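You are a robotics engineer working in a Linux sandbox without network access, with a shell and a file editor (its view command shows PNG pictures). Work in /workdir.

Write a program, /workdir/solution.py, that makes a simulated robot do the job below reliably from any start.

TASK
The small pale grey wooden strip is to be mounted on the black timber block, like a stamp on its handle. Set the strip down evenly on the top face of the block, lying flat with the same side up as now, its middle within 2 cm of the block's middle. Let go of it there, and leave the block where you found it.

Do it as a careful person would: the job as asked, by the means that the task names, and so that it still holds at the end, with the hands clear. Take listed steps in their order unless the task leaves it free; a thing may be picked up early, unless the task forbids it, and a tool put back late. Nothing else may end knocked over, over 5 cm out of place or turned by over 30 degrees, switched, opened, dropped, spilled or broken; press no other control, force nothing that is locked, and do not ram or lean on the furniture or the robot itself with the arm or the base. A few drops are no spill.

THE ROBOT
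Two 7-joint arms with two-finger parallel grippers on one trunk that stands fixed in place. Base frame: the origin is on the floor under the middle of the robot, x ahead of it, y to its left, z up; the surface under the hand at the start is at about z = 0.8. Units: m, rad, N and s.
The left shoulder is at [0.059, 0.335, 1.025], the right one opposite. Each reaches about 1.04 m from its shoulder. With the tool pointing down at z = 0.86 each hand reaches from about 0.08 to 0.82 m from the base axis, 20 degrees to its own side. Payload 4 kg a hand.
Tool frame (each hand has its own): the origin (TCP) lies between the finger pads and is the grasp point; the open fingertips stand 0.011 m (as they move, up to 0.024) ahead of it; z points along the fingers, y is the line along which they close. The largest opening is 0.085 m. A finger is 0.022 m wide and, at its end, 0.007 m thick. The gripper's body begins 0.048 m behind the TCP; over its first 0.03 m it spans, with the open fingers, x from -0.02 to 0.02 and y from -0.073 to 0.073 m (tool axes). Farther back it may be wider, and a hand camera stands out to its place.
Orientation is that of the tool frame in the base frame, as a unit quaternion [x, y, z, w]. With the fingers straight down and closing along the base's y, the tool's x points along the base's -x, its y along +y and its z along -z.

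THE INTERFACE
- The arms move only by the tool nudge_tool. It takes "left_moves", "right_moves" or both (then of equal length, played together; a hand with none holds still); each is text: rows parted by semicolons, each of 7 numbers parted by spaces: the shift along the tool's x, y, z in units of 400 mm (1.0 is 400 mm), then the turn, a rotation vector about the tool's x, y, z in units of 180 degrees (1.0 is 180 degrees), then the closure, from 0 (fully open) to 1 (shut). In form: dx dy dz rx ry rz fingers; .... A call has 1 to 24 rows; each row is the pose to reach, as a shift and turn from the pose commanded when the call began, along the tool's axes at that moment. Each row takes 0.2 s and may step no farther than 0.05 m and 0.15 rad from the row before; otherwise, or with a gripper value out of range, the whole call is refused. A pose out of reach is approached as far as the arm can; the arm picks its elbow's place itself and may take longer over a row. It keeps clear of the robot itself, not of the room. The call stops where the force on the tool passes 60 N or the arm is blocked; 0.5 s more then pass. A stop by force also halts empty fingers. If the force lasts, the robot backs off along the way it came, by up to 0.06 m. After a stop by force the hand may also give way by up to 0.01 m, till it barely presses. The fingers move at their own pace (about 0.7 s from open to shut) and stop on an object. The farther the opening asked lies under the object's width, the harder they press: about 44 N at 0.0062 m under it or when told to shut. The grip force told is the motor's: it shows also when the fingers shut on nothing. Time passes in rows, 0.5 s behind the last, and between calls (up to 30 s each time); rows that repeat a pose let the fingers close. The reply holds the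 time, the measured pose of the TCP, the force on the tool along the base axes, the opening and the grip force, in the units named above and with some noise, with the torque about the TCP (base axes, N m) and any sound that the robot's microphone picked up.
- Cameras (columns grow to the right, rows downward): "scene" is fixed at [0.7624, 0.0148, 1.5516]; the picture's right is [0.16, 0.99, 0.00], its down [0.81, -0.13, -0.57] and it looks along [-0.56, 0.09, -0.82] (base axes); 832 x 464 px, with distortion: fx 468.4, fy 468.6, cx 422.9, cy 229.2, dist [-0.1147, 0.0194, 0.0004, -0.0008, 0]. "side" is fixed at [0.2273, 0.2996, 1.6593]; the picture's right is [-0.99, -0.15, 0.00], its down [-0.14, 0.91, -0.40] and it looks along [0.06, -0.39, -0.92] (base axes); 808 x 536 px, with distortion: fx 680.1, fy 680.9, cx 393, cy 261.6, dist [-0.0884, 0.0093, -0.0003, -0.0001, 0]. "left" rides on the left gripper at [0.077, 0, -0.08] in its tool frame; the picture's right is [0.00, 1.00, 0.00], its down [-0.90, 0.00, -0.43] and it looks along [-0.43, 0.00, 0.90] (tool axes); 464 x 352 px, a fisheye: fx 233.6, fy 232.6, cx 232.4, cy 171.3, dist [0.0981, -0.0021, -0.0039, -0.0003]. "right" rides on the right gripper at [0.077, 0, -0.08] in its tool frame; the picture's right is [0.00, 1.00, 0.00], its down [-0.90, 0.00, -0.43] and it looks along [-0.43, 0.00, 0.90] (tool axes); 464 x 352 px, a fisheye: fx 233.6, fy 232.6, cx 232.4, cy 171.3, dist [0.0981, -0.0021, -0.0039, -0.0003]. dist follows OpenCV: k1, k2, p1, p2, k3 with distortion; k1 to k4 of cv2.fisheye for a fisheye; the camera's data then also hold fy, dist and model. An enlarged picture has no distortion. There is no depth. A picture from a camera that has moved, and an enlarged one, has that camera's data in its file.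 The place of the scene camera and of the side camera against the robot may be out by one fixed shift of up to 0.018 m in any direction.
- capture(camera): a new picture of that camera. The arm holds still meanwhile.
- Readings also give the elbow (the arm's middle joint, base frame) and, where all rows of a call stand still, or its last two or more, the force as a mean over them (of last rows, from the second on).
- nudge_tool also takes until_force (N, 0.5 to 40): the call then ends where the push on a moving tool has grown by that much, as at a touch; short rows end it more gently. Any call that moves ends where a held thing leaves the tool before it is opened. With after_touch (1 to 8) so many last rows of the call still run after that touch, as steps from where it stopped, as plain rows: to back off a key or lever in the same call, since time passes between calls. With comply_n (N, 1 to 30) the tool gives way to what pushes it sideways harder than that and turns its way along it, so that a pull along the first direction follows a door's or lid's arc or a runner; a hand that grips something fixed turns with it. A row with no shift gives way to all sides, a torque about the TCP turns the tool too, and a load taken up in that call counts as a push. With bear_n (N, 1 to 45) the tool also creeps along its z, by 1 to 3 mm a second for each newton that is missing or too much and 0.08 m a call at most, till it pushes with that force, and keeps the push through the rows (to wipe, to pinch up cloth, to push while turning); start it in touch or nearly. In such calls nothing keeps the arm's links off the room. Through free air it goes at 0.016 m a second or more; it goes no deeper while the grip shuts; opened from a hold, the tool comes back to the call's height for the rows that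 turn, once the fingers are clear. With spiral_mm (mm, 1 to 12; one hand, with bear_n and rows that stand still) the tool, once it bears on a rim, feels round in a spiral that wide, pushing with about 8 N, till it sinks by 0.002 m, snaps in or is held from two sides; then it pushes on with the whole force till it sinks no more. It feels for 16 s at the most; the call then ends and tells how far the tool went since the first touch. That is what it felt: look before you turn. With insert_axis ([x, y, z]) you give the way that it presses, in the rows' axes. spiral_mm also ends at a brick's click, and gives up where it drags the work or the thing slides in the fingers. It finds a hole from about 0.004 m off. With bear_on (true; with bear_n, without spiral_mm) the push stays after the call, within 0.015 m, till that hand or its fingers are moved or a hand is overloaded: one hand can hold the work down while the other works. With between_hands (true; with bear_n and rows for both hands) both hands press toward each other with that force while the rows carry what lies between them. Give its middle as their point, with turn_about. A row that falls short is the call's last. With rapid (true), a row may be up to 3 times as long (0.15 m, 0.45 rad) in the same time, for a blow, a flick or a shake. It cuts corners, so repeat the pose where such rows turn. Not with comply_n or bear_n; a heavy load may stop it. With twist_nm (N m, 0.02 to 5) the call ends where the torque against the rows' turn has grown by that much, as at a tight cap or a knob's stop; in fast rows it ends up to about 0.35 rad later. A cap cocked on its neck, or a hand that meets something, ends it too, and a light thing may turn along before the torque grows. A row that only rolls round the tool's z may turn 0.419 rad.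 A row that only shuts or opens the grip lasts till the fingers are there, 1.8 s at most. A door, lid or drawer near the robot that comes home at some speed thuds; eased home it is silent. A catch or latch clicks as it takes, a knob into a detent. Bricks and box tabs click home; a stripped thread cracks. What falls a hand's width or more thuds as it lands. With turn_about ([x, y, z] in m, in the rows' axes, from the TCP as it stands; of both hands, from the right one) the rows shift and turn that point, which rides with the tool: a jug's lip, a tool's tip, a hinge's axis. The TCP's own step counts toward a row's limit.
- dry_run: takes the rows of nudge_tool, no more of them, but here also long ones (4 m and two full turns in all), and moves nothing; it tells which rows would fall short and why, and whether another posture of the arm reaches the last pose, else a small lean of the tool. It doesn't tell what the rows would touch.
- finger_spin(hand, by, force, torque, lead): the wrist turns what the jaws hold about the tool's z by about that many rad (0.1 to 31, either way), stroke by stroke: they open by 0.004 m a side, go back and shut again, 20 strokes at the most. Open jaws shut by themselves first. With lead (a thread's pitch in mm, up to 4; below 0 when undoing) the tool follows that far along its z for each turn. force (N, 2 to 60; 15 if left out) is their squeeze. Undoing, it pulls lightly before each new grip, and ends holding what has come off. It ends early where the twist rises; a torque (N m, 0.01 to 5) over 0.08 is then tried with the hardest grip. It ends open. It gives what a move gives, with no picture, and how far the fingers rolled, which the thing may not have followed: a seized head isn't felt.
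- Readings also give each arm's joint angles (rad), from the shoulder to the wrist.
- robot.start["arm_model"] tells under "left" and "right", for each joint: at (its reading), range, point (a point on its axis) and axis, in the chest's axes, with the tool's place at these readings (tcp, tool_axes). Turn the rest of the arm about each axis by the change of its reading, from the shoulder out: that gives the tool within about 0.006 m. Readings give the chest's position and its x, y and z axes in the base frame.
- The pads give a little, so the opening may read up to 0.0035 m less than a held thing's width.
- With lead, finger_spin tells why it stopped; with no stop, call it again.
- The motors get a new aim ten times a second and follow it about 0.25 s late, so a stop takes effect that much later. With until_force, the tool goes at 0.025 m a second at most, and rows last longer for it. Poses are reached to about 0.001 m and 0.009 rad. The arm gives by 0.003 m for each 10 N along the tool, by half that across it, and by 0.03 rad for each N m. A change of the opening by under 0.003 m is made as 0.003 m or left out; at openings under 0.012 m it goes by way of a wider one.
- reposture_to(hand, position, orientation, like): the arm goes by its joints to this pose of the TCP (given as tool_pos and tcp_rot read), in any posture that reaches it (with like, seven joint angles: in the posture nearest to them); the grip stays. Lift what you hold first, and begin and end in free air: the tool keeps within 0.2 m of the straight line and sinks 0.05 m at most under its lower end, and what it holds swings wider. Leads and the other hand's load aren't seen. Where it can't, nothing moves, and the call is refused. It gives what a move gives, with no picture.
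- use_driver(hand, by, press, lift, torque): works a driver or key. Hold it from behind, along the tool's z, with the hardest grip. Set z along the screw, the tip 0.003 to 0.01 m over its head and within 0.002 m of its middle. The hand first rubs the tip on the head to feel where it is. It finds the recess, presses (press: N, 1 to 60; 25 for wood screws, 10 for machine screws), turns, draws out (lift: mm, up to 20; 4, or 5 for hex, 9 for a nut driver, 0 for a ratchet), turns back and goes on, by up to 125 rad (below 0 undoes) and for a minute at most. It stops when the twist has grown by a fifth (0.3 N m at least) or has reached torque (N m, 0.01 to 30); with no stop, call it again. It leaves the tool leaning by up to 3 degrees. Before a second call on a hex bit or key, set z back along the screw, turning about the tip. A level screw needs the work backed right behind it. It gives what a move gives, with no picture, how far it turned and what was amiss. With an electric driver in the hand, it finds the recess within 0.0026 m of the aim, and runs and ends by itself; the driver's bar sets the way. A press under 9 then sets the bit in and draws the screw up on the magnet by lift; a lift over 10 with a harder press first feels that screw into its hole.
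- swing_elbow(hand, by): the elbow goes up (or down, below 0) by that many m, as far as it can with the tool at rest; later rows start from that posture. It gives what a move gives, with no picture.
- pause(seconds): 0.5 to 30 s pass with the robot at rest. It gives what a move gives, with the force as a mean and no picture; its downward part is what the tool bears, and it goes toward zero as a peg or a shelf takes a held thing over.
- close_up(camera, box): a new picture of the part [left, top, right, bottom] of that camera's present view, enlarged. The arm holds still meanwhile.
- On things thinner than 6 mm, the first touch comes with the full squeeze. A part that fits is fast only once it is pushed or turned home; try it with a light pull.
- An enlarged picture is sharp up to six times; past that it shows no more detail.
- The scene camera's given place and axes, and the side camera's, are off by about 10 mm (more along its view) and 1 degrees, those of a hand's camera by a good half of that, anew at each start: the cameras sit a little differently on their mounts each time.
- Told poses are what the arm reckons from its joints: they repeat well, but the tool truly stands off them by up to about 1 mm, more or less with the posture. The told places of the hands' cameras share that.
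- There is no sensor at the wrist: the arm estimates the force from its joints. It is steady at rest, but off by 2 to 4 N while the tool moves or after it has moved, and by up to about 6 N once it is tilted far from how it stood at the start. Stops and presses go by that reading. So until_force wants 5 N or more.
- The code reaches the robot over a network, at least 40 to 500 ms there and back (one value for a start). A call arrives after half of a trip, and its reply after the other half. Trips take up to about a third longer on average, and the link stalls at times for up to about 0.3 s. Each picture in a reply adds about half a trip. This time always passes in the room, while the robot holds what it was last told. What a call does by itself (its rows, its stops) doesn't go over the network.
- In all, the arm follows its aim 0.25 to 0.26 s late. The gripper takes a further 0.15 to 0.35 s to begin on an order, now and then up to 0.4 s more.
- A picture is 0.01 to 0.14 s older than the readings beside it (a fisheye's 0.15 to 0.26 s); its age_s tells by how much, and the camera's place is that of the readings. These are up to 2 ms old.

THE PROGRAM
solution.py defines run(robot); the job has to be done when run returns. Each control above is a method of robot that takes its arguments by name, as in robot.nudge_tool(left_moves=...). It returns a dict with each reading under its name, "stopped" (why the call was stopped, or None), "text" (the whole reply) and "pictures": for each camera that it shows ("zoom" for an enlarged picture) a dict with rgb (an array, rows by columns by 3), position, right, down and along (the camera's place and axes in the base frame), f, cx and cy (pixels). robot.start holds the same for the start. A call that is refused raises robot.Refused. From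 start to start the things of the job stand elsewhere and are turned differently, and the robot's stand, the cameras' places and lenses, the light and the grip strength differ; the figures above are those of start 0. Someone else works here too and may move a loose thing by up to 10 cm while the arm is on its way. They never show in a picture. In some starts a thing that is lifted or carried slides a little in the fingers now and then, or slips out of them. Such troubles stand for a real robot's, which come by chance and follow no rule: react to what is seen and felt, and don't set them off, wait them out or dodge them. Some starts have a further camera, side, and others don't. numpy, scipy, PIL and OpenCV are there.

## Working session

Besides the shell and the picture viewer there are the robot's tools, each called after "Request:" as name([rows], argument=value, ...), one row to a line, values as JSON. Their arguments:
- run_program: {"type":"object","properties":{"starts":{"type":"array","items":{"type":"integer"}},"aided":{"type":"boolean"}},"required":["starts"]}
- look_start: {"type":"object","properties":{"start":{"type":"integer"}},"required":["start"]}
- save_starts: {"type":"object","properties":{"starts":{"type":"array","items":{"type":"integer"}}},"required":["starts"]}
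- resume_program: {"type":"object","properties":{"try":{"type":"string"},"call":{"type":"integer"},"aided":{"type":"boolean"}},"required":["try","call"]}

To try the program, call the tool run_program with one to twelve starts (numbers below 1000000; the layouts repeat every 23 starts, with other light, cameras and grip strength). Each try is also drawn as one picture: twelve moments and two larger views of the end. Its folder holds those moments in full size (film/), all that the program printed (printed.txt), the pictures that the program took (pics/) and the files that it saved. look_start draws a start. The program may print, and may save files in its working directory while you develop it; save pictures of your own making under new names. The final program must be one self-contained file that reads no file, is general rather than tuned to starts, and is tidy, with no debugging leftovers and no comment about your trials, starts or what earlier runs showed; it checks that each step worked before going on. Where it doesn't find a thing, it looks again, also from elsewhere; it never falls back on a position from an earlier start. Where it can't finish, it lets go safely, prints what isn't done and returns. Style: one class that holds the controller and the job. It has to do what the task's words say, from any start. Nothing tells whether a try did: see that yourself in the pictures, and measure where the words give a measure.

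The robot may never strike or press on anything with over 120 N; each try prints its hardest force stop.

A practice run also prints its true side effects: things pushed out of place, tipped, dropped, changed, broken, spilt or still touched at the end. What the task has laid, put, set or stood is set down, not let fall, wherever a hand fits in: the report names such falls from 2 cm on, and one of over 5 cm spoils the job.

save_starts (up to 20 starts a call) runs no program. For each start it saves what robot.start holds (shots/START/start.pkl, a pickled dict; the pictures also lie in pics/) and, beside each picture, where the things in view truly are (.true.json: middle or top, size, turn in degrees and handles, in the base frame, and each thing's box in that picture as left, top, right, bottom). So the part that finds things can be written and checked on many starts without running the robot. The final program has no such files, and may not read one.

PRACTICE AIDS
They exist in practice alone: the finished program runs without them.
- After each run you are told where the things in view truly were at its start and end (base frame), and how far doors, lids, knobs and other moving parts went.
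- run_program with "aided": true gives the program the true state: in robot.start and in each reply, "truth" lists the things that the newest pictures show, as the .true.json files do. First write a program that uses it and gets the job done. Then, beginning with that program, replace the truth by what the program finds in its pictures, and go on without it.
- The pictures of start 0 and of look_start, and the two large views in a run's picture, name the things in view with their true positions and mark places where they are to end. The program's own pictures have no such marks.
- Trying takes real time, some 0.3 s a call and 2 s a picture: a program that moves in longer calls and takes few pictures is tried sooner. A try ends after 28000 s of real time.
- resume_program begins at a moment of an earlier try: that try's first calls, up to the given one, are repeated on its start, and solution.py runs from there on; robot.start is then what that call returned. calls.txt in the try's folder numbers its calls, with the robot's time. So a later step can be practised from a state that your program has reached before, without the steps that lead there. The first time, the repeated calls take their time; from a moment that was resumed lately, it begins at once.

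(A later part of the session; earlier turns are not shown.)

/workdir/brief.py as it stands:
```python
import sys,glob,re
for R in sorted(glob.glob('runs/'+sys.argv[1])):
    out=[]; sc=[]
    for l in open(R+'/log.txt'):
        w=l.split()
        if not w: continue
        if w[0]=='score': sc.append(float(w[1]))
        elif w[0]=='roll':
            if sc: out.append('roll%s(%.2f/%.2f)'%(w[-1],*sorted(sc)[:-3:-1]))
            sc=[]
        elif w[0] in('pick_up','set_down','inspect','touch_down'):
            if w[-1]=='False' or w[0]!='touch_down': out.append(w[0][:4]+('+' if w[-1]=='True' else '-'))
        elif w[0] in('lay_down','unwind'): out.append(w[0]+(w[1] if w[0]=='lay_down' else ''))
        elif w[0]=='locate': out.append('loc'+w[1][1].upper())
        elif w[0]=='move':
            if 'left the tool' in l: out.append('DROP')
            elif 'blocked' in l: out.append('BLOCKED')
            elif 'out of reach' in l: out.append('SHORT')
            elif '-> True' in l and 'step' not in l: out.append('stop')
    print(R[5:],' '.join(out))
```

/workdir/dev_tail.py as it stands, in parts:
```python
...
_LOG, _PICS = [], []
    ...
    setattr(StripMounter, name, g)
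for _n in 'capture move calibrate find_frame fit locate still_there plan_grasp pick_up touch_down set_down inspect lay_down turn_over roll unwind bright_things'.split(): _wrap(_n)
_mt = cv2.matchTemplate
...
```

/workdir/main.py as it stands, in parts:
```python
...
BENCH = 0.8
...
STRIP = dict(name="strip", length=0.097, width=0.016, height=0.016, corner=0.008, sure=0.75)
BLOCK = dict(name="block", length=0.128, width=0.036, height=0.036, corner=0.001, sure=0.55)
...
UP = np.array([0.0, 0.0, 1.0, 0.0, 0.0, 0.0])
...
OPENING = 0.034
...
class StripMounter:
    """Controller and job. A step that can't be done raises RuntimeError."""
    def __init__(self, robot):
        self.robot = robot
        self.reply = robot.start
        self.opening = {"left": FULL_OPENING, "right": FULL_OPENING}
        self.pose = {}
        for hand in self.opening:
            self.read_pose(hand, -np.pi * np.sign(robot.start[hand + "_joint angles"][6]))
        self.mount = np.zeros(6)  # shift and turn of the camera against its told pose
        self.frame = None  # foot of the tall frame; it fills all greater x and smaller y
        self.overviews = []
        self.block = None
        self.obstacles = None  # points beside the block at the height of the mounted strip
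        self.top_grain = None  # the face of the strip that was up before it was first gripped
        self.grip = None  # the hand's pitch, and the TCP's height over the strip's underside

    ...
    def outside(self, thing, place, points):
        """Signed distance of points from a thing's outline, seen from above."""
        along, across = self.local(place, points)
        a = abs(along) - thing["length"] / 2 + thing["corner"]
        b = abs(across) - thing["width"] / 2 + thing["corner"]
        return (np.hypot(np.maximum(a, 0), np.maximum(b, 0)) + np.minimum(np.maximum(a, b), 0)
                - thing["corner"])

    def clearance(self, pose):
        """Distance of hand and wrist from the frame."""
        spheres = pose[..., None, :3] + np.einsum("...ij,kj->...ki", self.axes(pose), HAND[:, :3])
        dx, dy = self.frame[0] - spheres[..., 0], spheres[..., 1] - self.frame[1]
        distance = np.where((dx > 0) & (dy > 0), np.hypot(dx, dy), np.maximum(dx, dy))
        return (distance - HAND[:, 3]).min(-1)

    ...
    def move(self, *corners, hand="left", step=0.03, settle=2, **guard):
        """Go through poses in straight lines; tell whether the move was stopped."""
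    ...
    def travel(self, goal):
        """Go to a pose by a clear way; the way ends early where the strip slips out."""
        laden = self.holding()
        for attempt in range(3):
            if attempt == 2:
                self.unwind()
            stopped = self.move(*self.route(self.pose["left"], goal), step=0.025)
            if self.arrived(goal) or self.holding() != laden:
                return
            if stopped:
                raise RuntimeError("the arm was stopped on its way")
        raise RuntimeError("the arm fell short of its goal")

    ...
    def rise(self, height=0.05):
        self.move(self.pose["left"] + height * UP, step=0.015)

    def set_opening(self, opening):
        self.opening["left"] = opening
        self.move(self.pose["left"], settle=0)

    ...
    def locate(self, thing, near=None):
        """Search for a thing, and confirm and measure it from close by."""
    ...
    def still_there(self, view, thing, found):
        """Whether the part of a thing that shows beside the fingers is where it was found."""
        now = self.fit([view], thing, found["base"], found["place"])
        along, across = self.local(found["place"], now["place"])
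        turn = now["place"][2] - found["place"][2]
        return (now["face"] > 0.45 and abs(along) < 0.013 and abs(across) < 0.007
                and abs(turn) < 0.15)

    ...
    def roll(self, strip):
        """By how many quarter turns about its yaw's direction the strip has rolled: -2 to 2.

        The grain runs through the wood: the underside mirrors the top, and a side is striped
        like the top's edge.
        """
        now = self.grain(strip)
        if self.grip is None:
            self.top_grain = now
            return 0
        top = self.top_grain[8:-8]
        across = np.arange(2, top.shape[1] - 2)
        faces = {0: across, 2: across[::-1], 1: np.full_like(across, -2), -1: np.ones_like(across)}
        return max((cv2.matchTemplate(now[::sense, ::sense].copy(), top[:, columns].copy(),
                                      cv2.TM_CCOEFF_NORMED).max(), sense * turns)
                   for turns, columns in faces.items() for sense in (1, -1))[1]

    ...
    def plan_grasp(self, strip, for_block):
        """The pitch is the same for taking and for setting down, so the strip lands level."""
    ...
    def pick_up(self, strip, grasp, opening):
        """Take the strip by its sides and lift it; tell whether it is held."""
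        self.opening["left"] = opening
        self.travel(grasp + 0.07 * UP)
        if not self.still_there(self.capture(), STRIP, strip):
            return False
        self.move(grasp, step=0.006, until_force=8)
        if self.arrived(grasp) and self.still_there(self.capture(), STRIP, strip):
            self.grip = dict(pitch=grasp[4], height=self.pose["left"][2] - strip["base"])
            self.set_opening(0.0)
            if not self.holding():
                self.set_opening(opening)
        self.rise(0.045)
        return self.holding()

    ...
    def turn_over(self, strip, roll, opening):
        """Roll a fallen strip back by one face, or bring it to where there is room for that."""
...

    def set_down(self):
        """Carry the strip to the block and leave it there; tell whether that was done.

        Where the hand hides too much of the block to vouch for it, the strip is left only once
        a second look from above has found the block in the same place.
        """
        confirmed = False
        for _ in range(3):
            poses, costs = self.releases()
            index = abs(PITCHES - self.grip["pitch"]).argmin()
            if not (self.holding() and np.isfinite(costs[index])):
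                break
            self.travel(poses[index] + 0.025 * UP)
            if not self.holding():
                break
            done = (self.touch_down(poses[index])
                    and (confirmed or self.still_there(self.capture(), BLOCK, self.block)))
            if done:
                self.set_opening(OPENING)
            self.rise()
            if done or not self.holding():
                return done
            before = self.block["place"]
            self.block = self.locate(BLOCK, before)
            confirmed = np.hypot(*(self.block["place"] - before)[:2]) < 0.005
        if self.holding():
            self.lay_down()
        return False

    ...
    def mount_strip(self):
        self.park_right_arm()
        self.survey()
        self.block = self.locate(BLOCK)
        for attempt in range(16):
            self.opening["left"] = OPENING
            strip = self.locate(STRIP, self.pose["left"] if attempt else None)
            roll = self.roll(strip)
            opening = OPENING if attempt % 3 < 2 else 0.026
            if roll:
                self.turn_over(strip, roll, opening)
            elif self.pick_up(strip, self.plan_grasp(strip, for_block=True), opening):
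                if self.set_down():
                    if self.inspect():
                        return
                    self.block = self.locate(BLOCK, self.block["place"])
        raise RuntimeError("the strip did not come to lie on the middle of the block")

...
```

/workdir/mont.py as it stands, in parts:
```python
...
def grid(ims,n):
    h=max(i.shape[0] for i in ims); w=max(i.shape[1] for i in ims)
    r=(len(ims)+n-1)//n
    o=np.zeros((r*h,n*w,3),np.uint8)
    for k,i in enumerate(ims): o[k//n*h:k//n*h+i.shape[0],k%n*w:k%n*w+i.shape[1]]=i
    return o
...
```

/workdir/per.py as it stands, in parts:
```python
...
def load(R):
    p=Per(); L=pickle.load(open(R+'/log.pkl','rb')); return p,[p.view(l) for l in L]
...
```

```bash
cd /workdir && for s in 46 48; do echo "--$s"; awk '/^pick_up.*True/{f=1} f' runs/017_start$s/log.txt | grep -E -B1 '^(still_there|touch_down)|^locate' | grep -v '^--' | sed -E 's/^move \[.*\] -> (True|False)/\1/; s/\{place=([^]]*\]) base=([0-9.]+) face=([0-9.]{4})[0-9]* match=([-0-9.]{4})[0-9]*\}/\1 \2 \3 \4/g; s/ +/ /g' | cut -c1-190; done; grep -E '^plan_grasp' runs/017_start48/log.txt | cut -c1-200; python3 - <<'E'
import pickle,numpy as np,cv2,re
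ims=[]
for s in (46,48):
    P=pickle.load(open(f'runs/017_start{s}/dev.pkl','rb'))
    k=[int(re.match(r'still_there \[pic(\d+)',l)[1]) for l in open(f'runs/017_start{s}/log.txt') if re.match(r'still_there \[pic\d+ block',l)][0]
    ims.append(P[k]['pic']['rgb'])
cv2.imwrite('v/m.png',np.clip(np.hstack(ims)[...,::-1]*1.6,0,255).astype(np.uint8))
E
```

```text
--46
True at [ 0.5129 -0.0554 0.8624 -0.2145 0.0004 -0.004 ] t=48.6 gap=0.0156 F=[-0.3, 0.4, 0.6] stopped in row 12 (left hand): the force on the tool changed by as much as was asked; the 
touch_down [[ 0.5125 -0.055 0.863 -0.2128 0. -0. ]] -> True
fit [[pic9] block 0.800 [ 0.5125 -0.055 2.9288]] -> [ 0.4986 -0.0526 2.922 ] 0.800 0.74 0.53
still_there [pic9 block [ 0.5125 -0.055 2.9288] 0.800 0.97 0.90] -> False
fit [[pic11 pic12] block 0.800 [ 0.5125 -0.0549 2.9671]] -> [ 0.5118 -0.0547 2.9271] 0.800 0.98 0.90
locate [block [ 0.5125 -0.055 2.9288]] -> [ 0.5118 -0.0547 2.9271] 0.800 0.98 0.90
True at [ 0.5118 -0.0553 0.8639 -0.2204 0.0057 0.0026] t=67.6 gap=0.0156 F=[-0.7, -0.1, 1.8] stopped in row 11 (left hand): the force on the tool changed by as much as was asked; the 
touch_down [[ 0.5118 -0.0547 0.863 -0.2145 0. -0. ]] -> True
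--48
True at [ 0.3551 -0.1328 0.8638 -3.3238 -0.006 -0.0005] t=96.5 gap=0.0156 F=[0.2, -0.5, 0.2] stopped in row 11 (left hand): the force on the tool changed by as much as was asked; the 
touch_down [[ 0.3554 -0.1324 0.863 -3.324 0. -0. ]] -> True
fit [[pic14] block 0.800 [ 0.3554 -0.1324 2.9592]] -> [ 0.3693 -0.1322 2.989 ] 0.800 0.64 0.44
still_there [pic14 block [ 0.3554 -0.1324 2.9592] 0.800 0.95 0.89] -> False
fit [[pic16 pic17] block 0.800 [ 0.354 -0.1326 2.9671]] -> [ 0.3553 -0.1324 2.9523] 0.800 0.94 0.85
locate [block [ 0.3554 -0.1324 2.9592]] -> [ 0.3553 -0.1324 2.9523] 0.800 0.94 0.85
True at [ 0.3556 -0.1328 0.8692 -3.336 0.0022 -0.0018] t=127.3 gap=0.0156 F=[1.4, 0.0, 0.6] stopped in row 4 (left hand): the force on the tool changed by as much as was asked; the c 
touch_down [[ 0.3553 -0.1324 0.863 -3.3309 0. -0. ]] -> True
plan_grasp [{place=[0.2995 0.2444 0.2056] base=0.800 face=0.981 match=0.949}] -> [0.2995 0.2444 0.827  0.2056 0.     0.    ]
plan_grasp [{place=[0.3042 0.3158 0.1158] base=0.800 face=0.963 match=0.935}] -> [0.3042 0.3158 0.827  0.1158 0.     0.    ]
```

View /workdir/v/m.png

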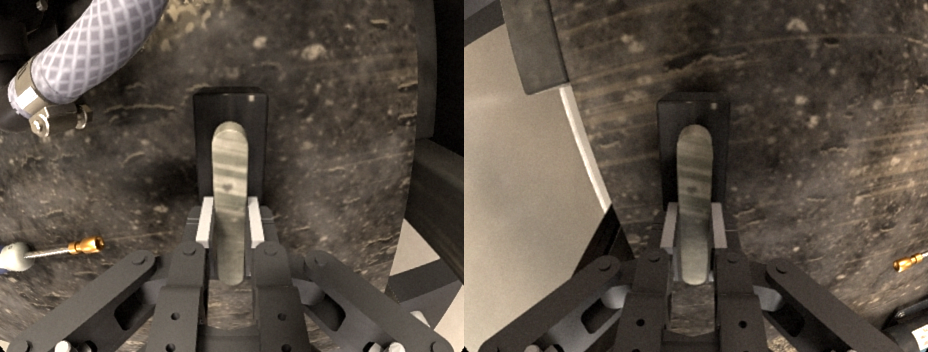

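```bash
cd /workdir && python3 - <<'E'
s=open('main.py').read()
a='abs(along) < 0.013 and abs(across) < 0.007\n                and abs(turn) < 0.15)'
assert a in s
s=s.replace(a,'abs(along) < thing["length"] / 6\n                and abs(across) < 0.007 and abs(turn) < 0.15)')
open('main.py','w').write(s)
E
cat > drop_tail.py <<'E'

# practice only: lets the strip go once, to exercise the recovery
_set_down = StripMounter.set_down
def _dropping(self):
    if getattr(self, 'dropped', False): return _set_down(self)
    self.dropped = True
    key = tuple(np.round(self.robot.start['left_tool_pos'], 3))
    along, across, turn, bank, up = CASES[key]
    b = self.block['place']; h = b[2] % np.pi - np.pi * (b[2] % np.pi > 1.2)
    pose = np.array([b[0] + along*np.cos(h) - across*np.sin(h), b[1] + along*np.sin(h) + across*np.cos(h), .875, h + turn, self.grip['pitch'], bank])
    self.travel(pose + max(up, 0) * UP)
    if up < 0: self.move(pose + up * UP, step=.006, until_force=8)
    self.set_opening(0.04); self.rise(.06)
    _LOG.append('move TEST left the tool')
    return False
StripMounter.set_down = _dropping
E
cat > mkdrop.py <<'E'
import sys,pickle,numpy as np
cases=eval(sys.argv[1])
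C={tuple(float(v) for v in np.round(pickle.load(open(f'shots/{s}/start.pkl','rb'))['left_tool_pos'],3)):c for s,c in cases.items()}
open('solution.py','w').write(open('main.py').read()+open('dev_tail.py').read()+'\nCASES=%r\n'%C+open('drop_tail.py').read())
E
python3 mkdrop.py "{9:(-0.05,0.13,0.3,1.1,0.02), 3:(0.0,0.034,1.57,0,0.0), 6:(0.0,0.026,0.0,0,0.0), 10:(0.085,0.0,0.2,0,0.0)}"; python3 -c "import solution"
```

```text
(no output)
```

Request:
run_program(starts=[9,3,6,10])

```text
start 9: the program ran to its end; ended at 118 s after 69 calls; force stops 0; side effects: none; picture: runs/018_start9/film.png
truly, at the start (base frame, m): wooden packer middle [0.282, 0.107, 0.808], turned 90.0 degrees; timber offcut middle [0.404, -0.055, 0.818], turned 152.0 degrees; nut driver middle [0.478, 0.172, 0.816], turned 94.0 degrees; pump outlet clamp screw middle [0.584, -0.006, 0.855], turned to 630.0 degrees (shut 0.0, open 720.0); gauge coupler second cam lever middle [0.51, 0.393, 0.818], turned to 0.0 degrees (shut 0.0, open 125.0); gauge coupler first cam lever middle [0.459, 0.391, 0.818], turned to 0.0 degrees (shut 0.0, open 125.0); gauge coupler middle [0.482, 0.44, 0.827], turned -177.0 degrees; inlet hose middle [0.753, 0.208, 0.819]; test valve lever middle [0.466, 0.465, 0.845], turned to 0.0 degrees (shut 0.0, open 90.0); strainer hose clamp screw middle [0.737, 0.364, 0.842], turned to 630.0 degrees (shut 0.0, open 720.0); hose clamp middle [0.621, 0.467, 0.809], turned 100.0 degrees; spare clamp screw middle [0.607, 0.479, 0.809], turned to 0.0 degrees (shut 0.0, open 720.0); spare clamp screw middle [0.56, 0.496, 0.809], turned to 0.0 degrees (shut 0.0, open 720.0); strainer bowl middle [0.728, 0.455, 0.875], turned 90.0 degrees; hose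 clamp middle [0.572, 0.51, 0.809], turned -170.0 degrees; clamp tray middle [0.6, 0.515, 0.815], turned 90.0 degrees
truly, at the end (base frame, m): wooden packer middle [0.404, -0.056, 0.844], turned 50.0 degrees; timber offcut middle [0.404, -0.055, 0.818], turned 152.0 degrees; pump outlet clamp screw middle [0.584, -0.006, 0.855], turned to 630.0 degrees (shut 0.0, open 720.0); nut driver middle [0.478, 0.172, 0.816], turned 94.0 degrees; outlet hose middle [0.697, -0.102, 0.85]; pump wire middle [0.691, -0.132, 0.824]; gauge coupler first cam lever middle [0.459, 0.391, 0.818], turned to 0.0 degrees (shut 0.0, open 125.0); gauge coupler second cam lever middle [0.51, 0.393, 0.818], turned to 0.0 degrees (shut 0.0, open 125.0); inlet hose middle [0.753, 0.208, 0.819]
truly, parts that move: pump outlet clamp screw turns from 0 (shut) to 720 (open) degrees: 630 at the start, 630 to 630 on the way, 630 at the end; gauge coupler second cam lever turns from 0 (shut) to 125 (open) degrees: 0 at the start, 0 to 0 on the way, 0 at the end; gauge coupler first cam lever turns from 0 (shut) to 125 (open) degrees: 0 at the start, 0 to 0 on the way, 0 at the end; test valve lever turns from 0 (shut) to 90 (open) degrees: 0 at the start, 0 to 0 on the way, 0 at the end; strainer hose clamp screw turns from 0 (shut) to 720 (open) degrees: 630 at the start, 630 to 630 on the way, 630 at the end; spare clamp screw turns from 0 (shut) to 720 (open) degrees: 0 at the start, 0 to 0 on the way, 0 at the end; spare clamp screw turns from 0 (shut) to 720 (open) degrees: 0 at the start, 0 to 0 on the way, 0 at the end; gauge needle turns from 0 (shut) to 270 (open) degrees: 0 at the start, 0 to 0 on the way, 0 at the end
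The strip lies on the middle of the block.

start 3: the program ran to its end; ended at 267 s after 187 calls; force stops 0; side effects: none; picture: runs/018_start3/film.png
truly, at the start (base frame, m): wooden packer middle [0.334, 0.058, 0.808], turned 90.0 degrees; timber offcut middle [0.348, -0.093, 0.818], turned -169.0 degrees; nut driver middle [0.478, 0.172, 0.816], turned 94.0 degrees; gauge coupler second cam lever middle [0.51, 0.393, 0.818], turned to 0.0 degrees (shut 0.0, open 125.0); gauge coupler first cam lever middle [0.459, 0.391, 0.818], turned to 0.0 degrees (shut 0.0, open 125.0); pump outlet clamp screw middle [0.584, -0.006, 0.855], turned to 630.0 degrees (shut 0.0, open 720.0); gauge coupler middle [0.482, 0.44, 0.827], turned -177.0 degrees; test valve lever middle [0.466, 0.465, 0.845], turned to 0.0 degrees (shut 0.0, open 90.0); inlet hose middle [0.753, 0.208, 0.819]; strainer hose clamp screw middle [0.737, 0.365, 0.842], turned to 630.0 degrees (shut 0.0, open 720.0); hose clamp middle [0.621, 0.467, 0.809], turned 100.0 degrees; spare clamp screw middle [0.607, 0.479, 0.809], turned to 0.0 degrees (shut 0.0, open 720.0); strainer bowl middle [0.728, 0.455, 0.875], turned 90.0 degrees; spare clamp screw middle [0.56, 0.496, 0.809], turned to 0.0 degrees (shut 0.0, open 720.0); hose clamp middle [0.572, 0.511, 0.809], turned -170.0 degrees; clamp tray middle [0.6, 0.515, 0.815], turned 90.0 degrees
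truly, at the end (base frame, m): wooden packer middle [0.329, -0.058, 0.831], turned -84.0 degrees; timber offcut middle [0.348, -0.094, 0.818], turned -169.0 degrees; pump outlet clamp screw middle [0.584, -0.006, 0.855], turned to 630.0 degrees (shut 0.0, open 720.0); nut driver middle [0.478, 0.172, 0.816], turned 94.0 degrees; outlet hose middle [0.697, -0.102, 0.85]; pump wire middle [0.691, -0.132, 0.824]
truly, parts that move: gauge coupler second cam lever turns from 0 (shut) to 125 (open) degrees: 0 at the start, 0 to 0 on the way, 0 at the end; gauge coupler first cam lever turns from 0 (shut) to 125 (open) degrees: 0 at the start, 0 to 0 on the way, 0 at the end; pump outlet clamp screw turns from 0 (shut) to 720 (open) degrees: 630 at the start, 630 to 630 on the way, 630 at the end; test valve lever turns from 0 (shut) to 90 (open) degrees: 0 at the start, 0 to 0 on the way, 0 at the end; strainer hose clamp screw turns from 0 (shut) to 720 (open) degrees: 630 at the start, 630 to 630 on the way, 630 at the end; spare clamp screw turns from 0 (shut) to 720 (open) degrees: 0 at the start, 0 to 0 on the way, 0 at the end; spare clamp screw turns from 0 (shut) to 720 (open) degrees: 0 at the start, 0 to 0 on the way, 0 at the end
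Not done, the strip is not mounted: the strip did not come to lie on the middle of the block.

start 6: the program ran to its end; ended at 386 s after 176 calls; force stops 0; side effects: none; picture: runs/018_start6/film.png
truly, at the start (base frame, m): wooden packer middle [0.414, 0.061, 0.808], turned 90.0 degrees; timber offcut middle [0.494, -0.048, 0.818], turned -139.0 degrees; nut driver middle [0.528, 0.172, 0.816], turned 94.0 degrees; pump outlet clamp screw middle [0.634, -0.006, 0.855], turned to 630.0 degrees (shut 0.0, open 720.0); gauge coupler first cam lever middle [0.509, 0.391, 0.818], turned to 0.0 degrees (shut 0.0, open 125.0); gauge coupler second cam lever middle [0.56, 0.393, 0.818], turned to 0.0 degrees (shut 0.0, open 125.0); gauge coupler middle [0.532, 0.44, 0.827], turned -177.0 degrees; test valve lever middle [0.516, 0.465, 0.845], turned to 0.0 degrees (shut 0.0, open 90.0); outlet hose middle [0.747, -0.102, 0.85]; pump wire middle [0.741, -0.132, 0.824]
truly, at the end (base frame, m): wooden packer middle [0.475, -0.023, 0.808], turned 118.0 degrees; timber offcut middle [0.494, -0.048, 0.818], turned -138.0 degrees; pump outlet clamp screw middle [0.634, -0.006, 0.855], turned to 630.0 degrees (shut 0.0, open 720.0); nut driver middle [0.528, 0.172, 0.816], turned 94.0 degrees; outlet hose middle [0.747, -0.102, 0.85]; pump wire middle [0.741, -0.132, 0.824]; inlet hose middle [0.803, 0.208, 0.819]; gauge coupler first cam lever middle [0.509, 0.391, 0.818], turned to 0.0 degrees (shut 0.0, open 125.0); rear clamp screw middle [0.881, -0.14, 0.83], turned to 0.0 degrees (shut 0.0, open 1980.0); gauge coupler second cam lever middle [0.56, 0.393, 0.818], turned to 0.0 degrees (shut 0.0, open 125.0)
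truly, parts that move: pump outlet clamp screw turns from 0 (shut) to 720 (open) degrees: 630 at the start, 630 to 630 on the way, 630 at the end; gauge coupler first cam lever turns from 0 (shut) to 125 (open) degrees: 0 at the start, 0 to 0 on the way, 0 at the end; gauge coupler second cam lever turns from 0 (shut) to 125 (open) degrees: 0 at the start, 0 to 0 on the way, 0 at the end; test valve lever turns from 0 (shut) to 90 (open) degrees: 0 at the start, 0 to 0 on the way, 0 at the end; gauge needle turns from 0 (shut) to 270 (open) degrees: 0 at the start, 0 to 0 on the way, 0 at the end; rear clamp screw turns from 0 (shut) to 1980 (open) degrees: 0 at the start, 0 to 0 on the way, 0 at the end; pump inlet clamp screw turns from 0 (shut) to 720 (open) degrees: 630 at the start, 630 to 630 on the way, 630 at the end
Not done, the strip is not mounted: the strip did not come to lie on the middle of the block.

start 10: the program ran to its end; ended at 79 s after 31 calls; force stops 1, the hardest at 60 N; side effects: none; picture: runs/018_start10/film.png
truly, at the start (base frame, m): wooden packer middle [0.381, 0.135, 0.808], turned 90.0 degrees; timber offcut middle [0.454, -0.101, 0.818], turned 108.0 degrees; nut driver middle [0.478, 0.122, 0.816], turned 94.0 degrees; gauge coupler first cam lever middle [0.459, 0.341, 0.818], turned to 0.0 degrees (shut 0.0, open 125.0); gauge coupler second cam lever middle [0.51, 0.343, 0.818], turned to 0.0 degrees (shut 0.0, open 125.0); test valve lever middle [0.466, 0.415, 0.845], turned to 0.0 degrees (shut 0.0, open 90.0); gauge coupler middle [0.482, 0.39, 0.827], turned -177.0 degrees; pump outlet clamp screw middle [0.584, -0.056, 0.855], turned to 630.0 degrees (shut 0.0, open 720.0); spare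 clamp screw middle [0.56, 0.446, 0.809], turned to 0.0 degrees (shut 0.0, open 720.0); hose clamp middle [0.572, 0.461, 0.809], turned -170.0 degrees; hose clamp middle [0.621, 0.417, 0.809], turned 100.0 degrees; outlet hose middle [0.697, -0.152, 0.85]; clamp tray middle [0.6, 0.465, 0.815], turned 90.0 degrees; dust cap second cam lever middle [0.449, 0.548, 0.818], turned to -0.0 degrees (shut 0.0, open 125.0); pump wire middle [0.691, -0.182, 0.824]; dust cap first cam lever middle [0.498, 0.539, 0.818], turned to -0.0 degrees (shut 0.0, open 125.0)
truly, at the end (base frame, m): wooden packer middle [0.352, 0.049, 0.808], turned 66.0 degrees; timber offcut middle [0.454, -0.101, 0.818], turned 108.0 degrees; nut driver middle [0.478, 0.122, 0.816], turned 94.0 degrees; gauge coupler first cam lever middle [0.459, 0.341, 0.818], turned to 0.0 degrees (shut 0.0, open 125.0); pump outlet clamp screw middle [0.584, -0.056, 0.855], turned to 630.0 degrees (shut 0.0, open 720.0); gauge coupler second cam lever middle [0.51, 0.343, 0.818], turned to 0.0 degrees (shut 0.0, open 125.0); gauge coupler middle [0.482, 0.39, 0.827], turned -177.0 degrees; test valve lever middle [0.466, 0.415, 0.845], turned to 0.0 degrees (shut 0.0, open 90.0); spare clamp screw middle [0.56, 0.446, 0.809], turned to 0.0 degrees (shut 0.0, open 720.0); pump inlet clamp screw middle [0.745, 0.002, 0.843], turned to 630.0 degrees (shut 0.0, open 720.0); inlet hose middle [0.753, 0.158, 0.819]; outlet hose middle [0.697, -0.152, 0.85]; hose clamp middle [0.621, 0.417, 0.809], turned 100.0 degrees; hose clamp middle [0.572, 0.461, 0.809], turned -170.0 degrees
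truly, parts that move: gauge coupler first cam lever turns from 0 (shut) to 125 (open) degrees: 0 at the start, 0 to 0 on the way, 0 at the end; gauge coupler second cam lever turns from 0 (shut) to 125 (open) degrees: 0 at the start, 0 to 0 on the way, 0 at the end; test valve lever turns from 0 (shut) to 90 (open) degrees: 0 at the start, 0 to 0 on the way, 0 at the end; pump outlet clamp screw turns from 0 (shut) to 720 (open) degrees: 630 at the start, 630 to 630 on the way, 630 at the end; spare clamp screw turns from 0 (shut) to 720 (open) degrees: 0 at the start, 0 to 0 on the way, 0 at the end; dust cap second cam lever turns from 0 (shut) to 125 (open) degrees: -0 at the start, -0 to -0 on the way, -0 at the end; dust cap first cam lever turns from 0 (shut) to 125 (open) degrees: -0 at the start, -0 to -0 on the way, -0 at the end; strainer hose clamp screw turns from 0 (shut) to 720 (open) degrees: 630 at the start, 630 to 630 on the way, 630 at the end
Not done, the strip is not mounted: the arm was stopped on its way.
```

```bash
cd /workdir && python3 brief.py '018_*'; cat > afterdrop.py <<'E'
import pickle,sys,glob,re,numpy as np,cv2
from mont import grid
ims=[]
for R in sorted(glob.glob('runs/'+sys.argv[1])):
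    P=pickle.load(open(R+'/dev.pkl','rb')); L=open(R+'/log.txt').read()
    k=[int(x) for x in re.findall(r'capture \[\] -> pic(\d+)',L[L.index('left the tool'):])]
    im=np.clip(P[k[int(sys.argv[2])]]['pic']['rgb'][40:260,90:380,::-1]*1.4,0,255).astype(np.uint8).copy(); cv2.putText(im,R[-7:],(5,18),0,.6,(0,255,255),1); ims.append(im)
cv2.imwrite('v/m.png',grid(ims,4))
E
python3 afterdrop.py '018_*' 1
```

```text
018_start10 locB locS pick+ unwind stop DROP lay_down[]
018_start3 locB locS pick+ DROP locS roll1(0.37/0.32) stop pick- locS roll1(0.37/0.31) pick- locS roll1(0.37/0.32) pick- locS roll1(0.37/0.31) pick- locS roll1(0.37/0.31) pick- locS roll1(0.37/0.31) pick- locS roll1(0.37/0.31) pick- locS roll1(0.37/0.31) pick- locS roll1(0.37/0.31) pick- locS roll1(0.37/0.31) pick- locS roll1(0.37/0.31) pick- locS roll1(0.37/0.31) pick- locS roll1(0.37/0.31) pick- locS roll1(0.37/0.31) pick- locS roll1(0.38/0.32) pick-
018_start6 locB locS pick+ DROP locS roll0(0.97/0.66) stop pick- locS roll0(0.99/0.66) stop pick- locS roll0(0.97/0.65) stop pick- locS roll0(0.99/0.65) stop pick- locS roll0(0.99/0.65) stop pick- locS roll0(0.98/0.65) stop pick- locS roll0(0.99/0.65) stop pick- locS roll0(0.99/0.65) stop pick- locS roll0(0.97/0.65) stop pick- locS roll0(0.97/0.66) stop pick- locS roll0(0.98/0.66) stop pick- locS roll0(0.98/0.66) stop pick- locS roll0(0.98/0.65) stop pick- locS roll0(0.98/0.65) stop pick- locS roll0(0.99/0.64) stop pick-
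018_start9 locB locS pick+ DROP locS roll1(0.93/0.85) pick+ stop lay_down[0.925] locS roll0(1.00/0.66) pick+ stop set_+ roll0(0.98/0.66) insp+Traceback (most recent call last):
  File "/workdir/afterdrop.py", line 7, in <module>
    im=np.clip(P[k[int(sys.argv[2])]]['pic']['rgb'][40:260,90:380,::-1]*1.4,0,255).astype(np.uint8).copy(); cv2.putText(im,R[-7:],(5,18),0,.6,(0,255,255),1); ims.append(im)
                 ~^^^^^^^^^^^^^^^^^^
IndexError: list index out of range
```

View /workdir/v/m.png

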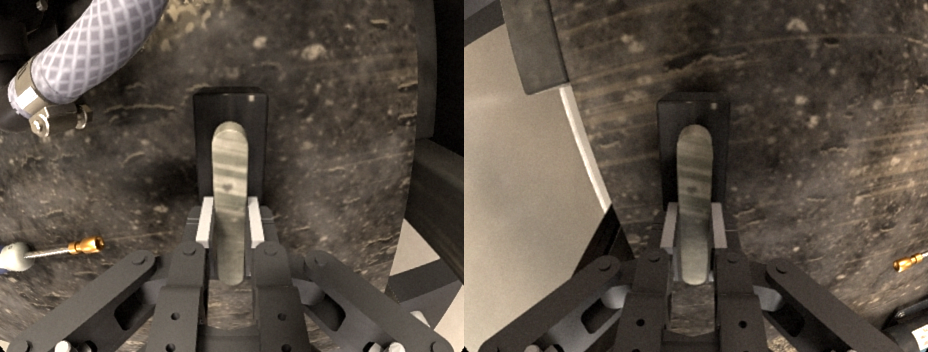

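```bash
cd /workdir && awk '/^pick_up.*True/{f=1} f' runs/018_start10/log.txt | sed -E 's/^move \[.*\] (\[[^]]*\])\] -> (True|False)/\1 \2/; s/ +/ /g' | cut -c1-330 | tail -13; python3 afterdrop.py '018_start[369]' 1
```

```text
pick_up [{place=[0.3798 0.1353 0.2146] base=0.800 face=0.983 match=0.943} [0.3798 0.1353 0.827 0.2146 0. 0. ] 0.034] -> True
[ 0.481 -0.1819 0.875 -1.0495 0. 0. ] False at [ 0.4847 -0.1771 0.8748 -1.0505 0.0542 -0.0218] t=51.6 gap=0.0155 F=[-1.6, 16.0, 0.0] 
[ 0.481 -0.1819 0.875 -1.0495 0. 0. ] False at [ 0.4971 -0.1765 0.887 -1.0067 0.045 -0.0278] t=53.6 gap=0.0155 F=[-1.8, 25.6, -4.2] 
move [[ 0.4971 -0.1765 0.937 -1.0067 0.045 -0.0278]] -> False at [ 0.4956 -0.179 0.9204 -0.9892 -0.0536 -0.0608] t=55.7 gap=0.0155 F=[20.8, 14.5, -7.2] 
move [[ 0.48 0.28 1.08 -0.9892 -0.0536 -0.0608]] -> False at [ 0.4809 0.2801 1.08 -0.9891 -0.0581 -0.0609] t=61.6 gap=0.0155 F=[-0.3, 0.1, -2.6] 
unwind [] -> None
[ 0.481 -0.1819 0.875 -1.0495 0. 0. ] True at [ 0.4817 -0.169 0.8797 -1.1 -0.0024 -0.0038] t=75.5 gap=0.0155 F=[-0.3, 2.5, -2.0] stopped in row 5 (left hand): the force on the tool passed its limit at 60 N (the readings 
[0.323 0.096 0.877 0. 0. 0. ] True at [ 0.3238 0.0917 0.8796 -0.018 0.004 0.002 ] t=79.2 gap=0.0 F=[0.7, -0.3, -1.5] stopped in row 14 (left hand): the held thing left the tool; the commanded pose is now the 
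lay_down [] -> None
```

View /workdir/v/m.png

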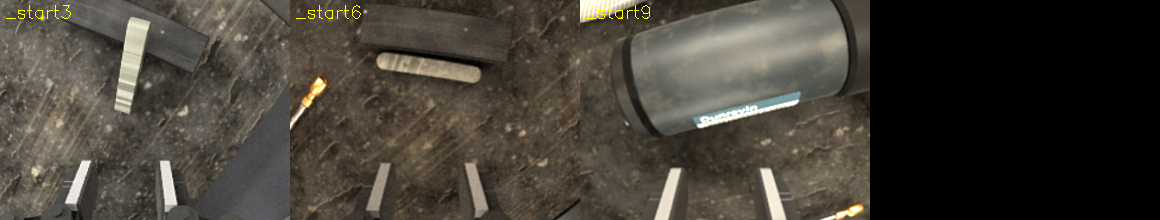

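```bash
cd /workdir && python3 - <<'E'
s=open('main.py').read()
def rep(a,b,n=1):
    global s
    assert s.count(a)==n,(s.count(a),a)
    s=s.replace(a,b)
rep('''            if stopped:
                raise RuntimeError("the arm was stopped on its way")
''','''            if stopped or np.linalg.norm(self.reply["left_contact_force"]) > 12:
                raise RuntimeError("the arm was stopped on its way")
''')
rep('''        self.top_grain = None  # the face of the strip that was up before it was first gripped
''','''        self.top_grain = None  # the face of the strip that was up before it was first handled
        self.handled = False
''')
rep("        if self.grip is None:\n","        if not self.handled:\n")
rep('''            self.set_opening(0.0)
''','''            self.handled = True
            self.set_opening(0.0)
''')
rep('''    def set_down(self):
''','''    def draw_off(self, strip):
        """Slide a strip that lies against the block away from it, under the shut fingertips."""
        def room(points):
            return self.outside(BLOCK, self.block["place"], points)

        yaw = strip["place"][2]
        ends = strip["place"][:2] + np.outer((-0.03, 0.03), [np.cos(yaw), np.sin(yaw)])
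        end = ends[room(ends).argmax()]
        away = (room(end + 0.001 * np.eye(2)) - room(end)) / 0.001
        top = dict(place=np.r_[end, yaw], base=BENCH + STRIP["height"])
        pose = self.plan_grasp(top, for_block=False)
        self.opening["left"] = 0.0
        self.travel(pose + 0.04 * UP)
        if self.move(pose - 0.009 * UP, step=0.002, settle=0, until_force=5):
            self.handled = True
            goal = self.pose["left"] + np.r_[0.06 * away, 0, 0, 0, 0]
            if self.clearance(goal) > 0.008:
                self.move(goal, step=0.004, bear_n=5)
        self.rise()

    def set_down(self):
''')
a=s.index('        for attempt in range(16):'); b=s.index('                if self.set_down():')
s=s[:a]+'''        before = None
        for attempt in range(16):
            self.opening["left"] = OPENING
            strip = self.locate(STRIP, self.pose["left"] if attempt else None)
            roll = self.roll(strip)
            # A strip that hasn't moved since the last attempt gave the fingers too little room.
            stuck = before is not None and np.hypot(*(strip["place"] - before)[:2]) < 0.01
            before, opening = strip["place"], 0.026 if stuck else OPENING
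            room = self.outside(BLOCK, self.block["place"], strip["place"])
            if 0 < room < (0.06 if stuck else 0.032):
                self.draw_off(strip)
            elif roll:
                self.turn_over(strip, roll, opening)
            elif self.pick_up(strip, self.plan_grasp(strip, for_block=True), opening):
'''+s[b:]
open('main.py','w').write(s)
d=open('dev_tail.py').read().replace("roll unwind","roll unwind draw_off"); open('dev_tail.py','w').write(d)
d=open('brief.py').read().replace("in('lay_down','unwind')","in('lay_down','unwind','draw_off')"); open('brief.py','w').write(d)
d=open('drop_tail.py').read().replace("    self.travel(pose + max","    assert self.clearance(pose) > 0.02\n    self.travel(pose + max"); open('drop_tail.py','w').write(d)
E
python3 mkdrop.py "{3:(0.0,0.034,1.57,0,0.0), 6:(0.0,0.026,0.0,0,0.0), 10:(-0.075,0.0,0.2,0,0.0)}"; python3 -c "import solution"
```

```text
(no output)
```

Request:
run_program(starts=[3,6,10])

```text
start 3: the program ran to its end; ended at 354 s after 176 calls; force stops 0; side effects: none; picture: runs/019_start3/film.png
truly, at the start (base frame, m): wooden packer middle [0.334, 0.058, 0.808], turned 90.0 degrees; timber offcut middle [0.348, -0.093, 0.818], turned -169.0 degrees; nut driver middle [0.478, 0.172, 0.816], turned 94.0 degrees; gauge coupler second cam lever middle [0.51, 0.393, 0.818], turned to 0.0 degrees (shut 0.0, open 125.0); gauge coupler first cam lever middle [0.459, 0.391, 0.818], turned to 0.0 degrees (shut 0.0, open 125.0); pump outlet clamp screw middle [0.584, -0.006, 0.855], turned to 630.0 degrees (shut 0.0, open 720.0); gauge coupler middle [0.482, 0.44, 0.827], turned -177.0 degrees; test valve lever middle [0.466, 0.465, 0.845], turned to 0.0 degrees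 (shut 0.0, open 90.0); inlet hose middle [0.753, 0.208, 0.819]; strainer hose clamp screw middle [0.737, 0.365, 0.842], turned to 630.0 degrees (shut 0.0, open 720.0); hose clamp middle [0.621, 0.467, 0.809], turned 100.0 degrees; spare clamp screw middle [0.607, 0.479, 0.809], turned to 0.0 degrees (shut 0.0, open 720.0); strainer bowl middle [0.728, 0.455, 0.875], turned 90.0 degrees; spare clamp screw middle [0.56, 0.496, 0.809], turned to 0.0 degrees (shut 0.0, open 720.0); hose clamp middle [0.572, 0.511, 0.809], turned -170.0 degrees; clamp tray middle [0.6, 0.515, 0.815], turned 90.0 degrees
truly, at the end (base frame, m): wooden packer middle [0.34, -0.047, 0.83], turned -180.0 degrees; timber offcut middle [0.348, -0.093, 0.818], turned -169.0 degrees; nut driver middle [0.478, 0.172, 0.816], turned 94.0 degrees; pump outlet clamp screw middle [0.584, -0.006, 0.855], turned to 630.0 degrees (shut 0.0, open 720.0); gauge coupler first cam lever middle [0.459, 0.391, 0.818], turned to 0.0 degrees (shut 0.0, open 125.0); outlet hose middle [0.697, -0.102, 0.85]; gauge coupler second cam lever middle [0.51, 0.393, 0.818], turned to 0.0 degrees (shut 0.0, open 125.0); pump wire middle [0.691, -0.132, 0.824]; gauge coupler middle [0.482, 0.44, 0.827], turned -177.0 degrees; test valve lever middle [0.466, 0.465, 0.845], turned to 0.0 degrees (shut 0.0, open 90.0)
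truly, parts that move: gauge coupler second cam lever turns from 0 (shut) to 125 (open) degrees: 0 at the start, 0 to 0 on the way, 0 at the end; gauge coupler first cam lever turns from 0 (shut) to 125 (open) degrees: 0 at the start, 0 to 0 on the way, 0 at the end; pump outlet clamp screw turns from 0 (shut) to 720 (open) degrees: 630 at the start, 630 to 630 on the way, 630 at the end; test valve lever turns from 0 (shut) to 90 (open) degrees: 0 at the start, 0 to 0 on the way, 0 at the end; strainer hose clamp screw turns from 0 (shut) to 720 (open) degrees: 630 at the start, 630 to 630 on the way, 630 at the end; spare clamp screw turns from 0 (shut) to 720 (open) degrees: 0 at the start, 0 to 0 on the way, 0 at the end; spare clamp screw turns from 0 (shut) to 720 (open) degrees: 0 at the start, 0 to 0 on the way, 0 at the end
Not done, the strip is not mounted: the strip did not come to lie on the middle of the block.

start 6: the program ran to its end; ended at 144 s after 63 calls; force stops 0; side effects: none; picture: runs/019_start6/film.png
truly, at the start (base frame, m): wooden packer middle [0.414, 0.061, 0.808], turned 90.0 degrees; timber offcut middle [0.494, -0.048, 0.818], turned -139.0 degrees; nut driver middle [0.528, 0.172, 0.816], turned 94.0 degrees; pump outlet clamp screw middle [0.634, -0.006, 0.855], turned to 630.0 degrees (shut 0.0, open 720.0); gauge coupler first cam lever middle [0.509, 0.391, 0.818], turned to 0.0 degrees (shut 0.0, open 125.0); gauge coupler second cam lever middle [0.56, 0.393, 0.818], turned to 0.0 degrees (shut 0.0, open 125.0); gauge coupler middle [0.532, 0.44, 0.827], turned -177.0 degrees; test valve lever middle [0.516, 0.465, 0.845], turned to 0.0 degrees (shut 0.0, open 90.0); outlet hose middle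 [0.747, -0.102, 0.85]; pump wire middle [0.741, -0.132, 0.824]
truly, at the end (base frame, m): wooden packer middle [0.493, -0.048, 0.844], turned 119.0 degrees; timber offcut middle [0.495, -0.049, 0.818], turned -140.0 degrees; pump outlet clamp screw middle [0.634, -0.006, 0.855], turned to 630.0 degrees (shut 0.0, open 720.0); nut driver middle [0.528, 0.172, 0.816], turned 94.0 degrees; outlet hose middle [0.747, -0.102, 0.85]; pump wire middle [0.741, -0.132, 0.824]; gauge coupler first cam lever middle [0.509, 0.391, 0.818], turned to 0.0 degrees (shut 0.0, open 125.0); inlet hose middle [0.803, 0.208, 0.819]; gauge coupler second cam lever middle [0.56, 0.393, 0.818], turned to 0.0 degrees (shut 0.0, open 125.0); gauge coupler middle [0.532, 0.44, 0.827], turned -177.0 degrees
truly, parts that move: pump outlet clamp screw turns from 0 (shut) to 720 (open) degrees: 630 at the start, 630 to 630 on the way, 630 at the end; gauge coupler first cam lever turns from 0 (shut) to 125 (open) degrees: 0 at the start, 0 to 0 on the way, 0 at the end; gauge coupler second cam lever turns from 0 (shut) to 125 (open) degrees: 0 at the start, 0 to 0 on the way, 0 at the end; test valve lever turns from 0 (shut) to 90 (open) degrees: 0 at the start, 0 to 0 on the way, 0 at the end; gauge needle turns from 0 (shut) to 270 (open) degrees: 0 at the start, 0 to 0 on the way, 0 at the end; rear clamp screw turns from 0 (shut) to 1980 (open) degrees: 0 at the start, 0 to 0 on the way, 0 at the end; pump inlet clamp screw turns from 0 (shut) to 720 (open) degrees: 630 at the start, 630 to 630 on the way, 630 at the end; strainer hose clamp screw turns from 0 (shut) to 720 (open) degrees: 630 at the start, 630 to 630 on the way, 630 at the end
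The strip lies on the middle of the block.

start 10: the program ran to its end; ended at 365 s after 164 calls; force stops 0; side effects: none; picture: runs/019_start10/film.png
truly, at the start (base frame, m): wooden packer middle [0.381, 0.135, 0.808], turned 90.0 degrees; timber offcut middle [0.454, -0.101, 0.818], turned 108.0 degrees; nut driver middle [0.478, 0.122, 0.816], turned 94.0 degrees; gauge coupler first cam lever middle [0.459, 0.341, 0.818], turned to 0.0 degrees (shut 0.0, open 125.0); gauge coupler second cam lever middle [0.51, 0.343, 0.818], turned to 0.0 degrees (shut 0.0, open 125.0); test valve lever middle [0.466, 0.415, 0.845], turned to 0.0 degrees (shut 0.0, open 90.0); gauge coupler middle [0.482, 0.39, 0.827], turned -177.0 degrees; pump outlet clamp screw middle [0.584, -0.056, 0.855], turned to 630.0 degrees (shut 0.0, open 720.0); spare clamp screw middle [0.56, 0.446, 0.809], turned to 0.0 degrees (shut 0.0, open 720.0); hose clamp middle [0.572, 0.461, 0.809], turned -170.0 degrees; hose clamp middle [0.621, 0.417, 0.809], turned 100.0 degrees; outlet hose middle [0.697, -0.152, 0.85]; clamp tray middle [0.6, 0.465, 0.815], turned 90.0 degrees; dust cap second cam lever middle [0.449, 0.548, 0.818], turned to -0.0 degrees (shut 0.0, open 125.0); pump wire middle [0.691, -0.182, 0.824]; dust cap first cam lever middle [0.498, 0.539, 0.818], turned to -0.0 degrees (shut 0.0, open 125.0)
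truly, at the end (base frame, m): wooden packer middle [0.455, -0.104, 0.844], turned 6.0 degrees; timber offcut middle [0.454, -0.101, 0.818], turned 108.0 degrees; pump outlet clamp screw middle [0.584, -0.056, 0.855], turned to 630.0 degrees (shut 0.0, open 720.0); nut driver middle [0.478, 0.122, 0.816], turned 94.0 degrees; outlet hose middle [0.697, -0.152, 0.85]; pump wire middle [0.691, -0.182, 0.824]; pump inlet clamp screw middle [0.745, 0.002, 0.843], turned to 630.0 degrees (shut 0.0, open 720.0); inlet hose middle [0.753, 0.158, 0.819]; gauge coupler first cam lever middle [0.459, 0.341, 0.818], turned to 0.0 degrees (shut 0.0, open 125.0); gauge coupler second cam lever middle [0.51, 0.343, 0.818], turned to 0.0 degrees (shut 0.0, open 125.0); rear clamp screw middle [0.831, -0.19, 0.83], turned to 0.0 degrees (shut 0.0, open 1980.0); gauge coupler middle [0.482, 0.39, 0.827], turned -177.0 degrees
truly, parts that move: gauge coupler first cam lever turns from 0 (shut) to 125 (open) degrees: 0 at the start, 0 to 0 on the way, 0 at the end; gauge coupler second cam lever turns from 0 (shut) to 125 (open) degrees: 0 at the start, 0 to 0 on the way, 0 at the end; test valve lever turns from 0 (shut) to 90 (open) degrees: 0 at the start, 0 to 0 on the way, 0 at the end; pump outlet clamp screw turns from 0 (shut) to 720 (open) degrees: 630 at the start, 630 to 630 on the way, 630 at the end; spare clamp screw turns from 0 (shut) to 720 (open) degrees: 0 at the start, 0 to 0 on the way, 0 at the end; dust cap second cam lever turns from 0 (shut) to 125 (open) degrees: -0 at the start, -0 to -0 on the way, -0 at the end; dust cap first cam lever turns from 0 (shut) to 125 (open) degrees: -0 at the start, -0 to -0 on the way, -0 at the end; strainer hose clamp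 screw turns from 0 (shut) to 720 (open) degrees: 630 at the start, 630 to 630 on the way, 630 at the end
The strip lies on the middle of the block.
```

```bash
cd /workdir && python3 brief.py '019_*' | cut -c1-500
```

```text
019_start10 locB locS stop pick- locS pick+ DROP locS roll1(0.14/0.12) stop draw_off locS roll1(0.13/0.12) stop draw_off locS roll0(0.12/0.12) stop draw_off locS roll0(0.12/0.12) stop draw_off locS roll-2(0.99/0.65) pick+ stop lay_down[-0.925] locS roll1(0.96/0.84) pick+ DROP touc- lay_down[-0.925] locS roll-1(0.94/0.85) pick+ stop lay_down[0.925] locS roll0(0.98/0.65) pick+ stop locB stop set_+ roll0(0.99/0.66) insp+
019_start3 locB locS pick+ DROP locS roll-1(0.22/0.18) stop draw_off locS roll-1(0.20/0.18) stop draw_off locS roll-1(0.20/0.19) stop draw_off locS roll1(0.19/0.18) stop draw_off locS roll1(0.20/0.18) stop draw_off locS roll1(0.22/0.19) stop draw_off locS roll0(0.24/0.22) stop draw_off locS roll0(0.22/0.22) stop draw_off locS roll1(0.24/0.21) stop draw_off locS roll1(0.26/0.25) stop draw_off locS roll0(0.31/0.26) stop draw_off locS roll0(0.32/0.28) stop draw_off locS roll0(0.33/0.28) stop draw_o
019_start6 locB locS pick+ DROP locS roll0(0.99/0.65) stop draw_off locS roll0(0.99/0.65) pick+ stop set_+ roll0(0.97/0.65) insp+
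```

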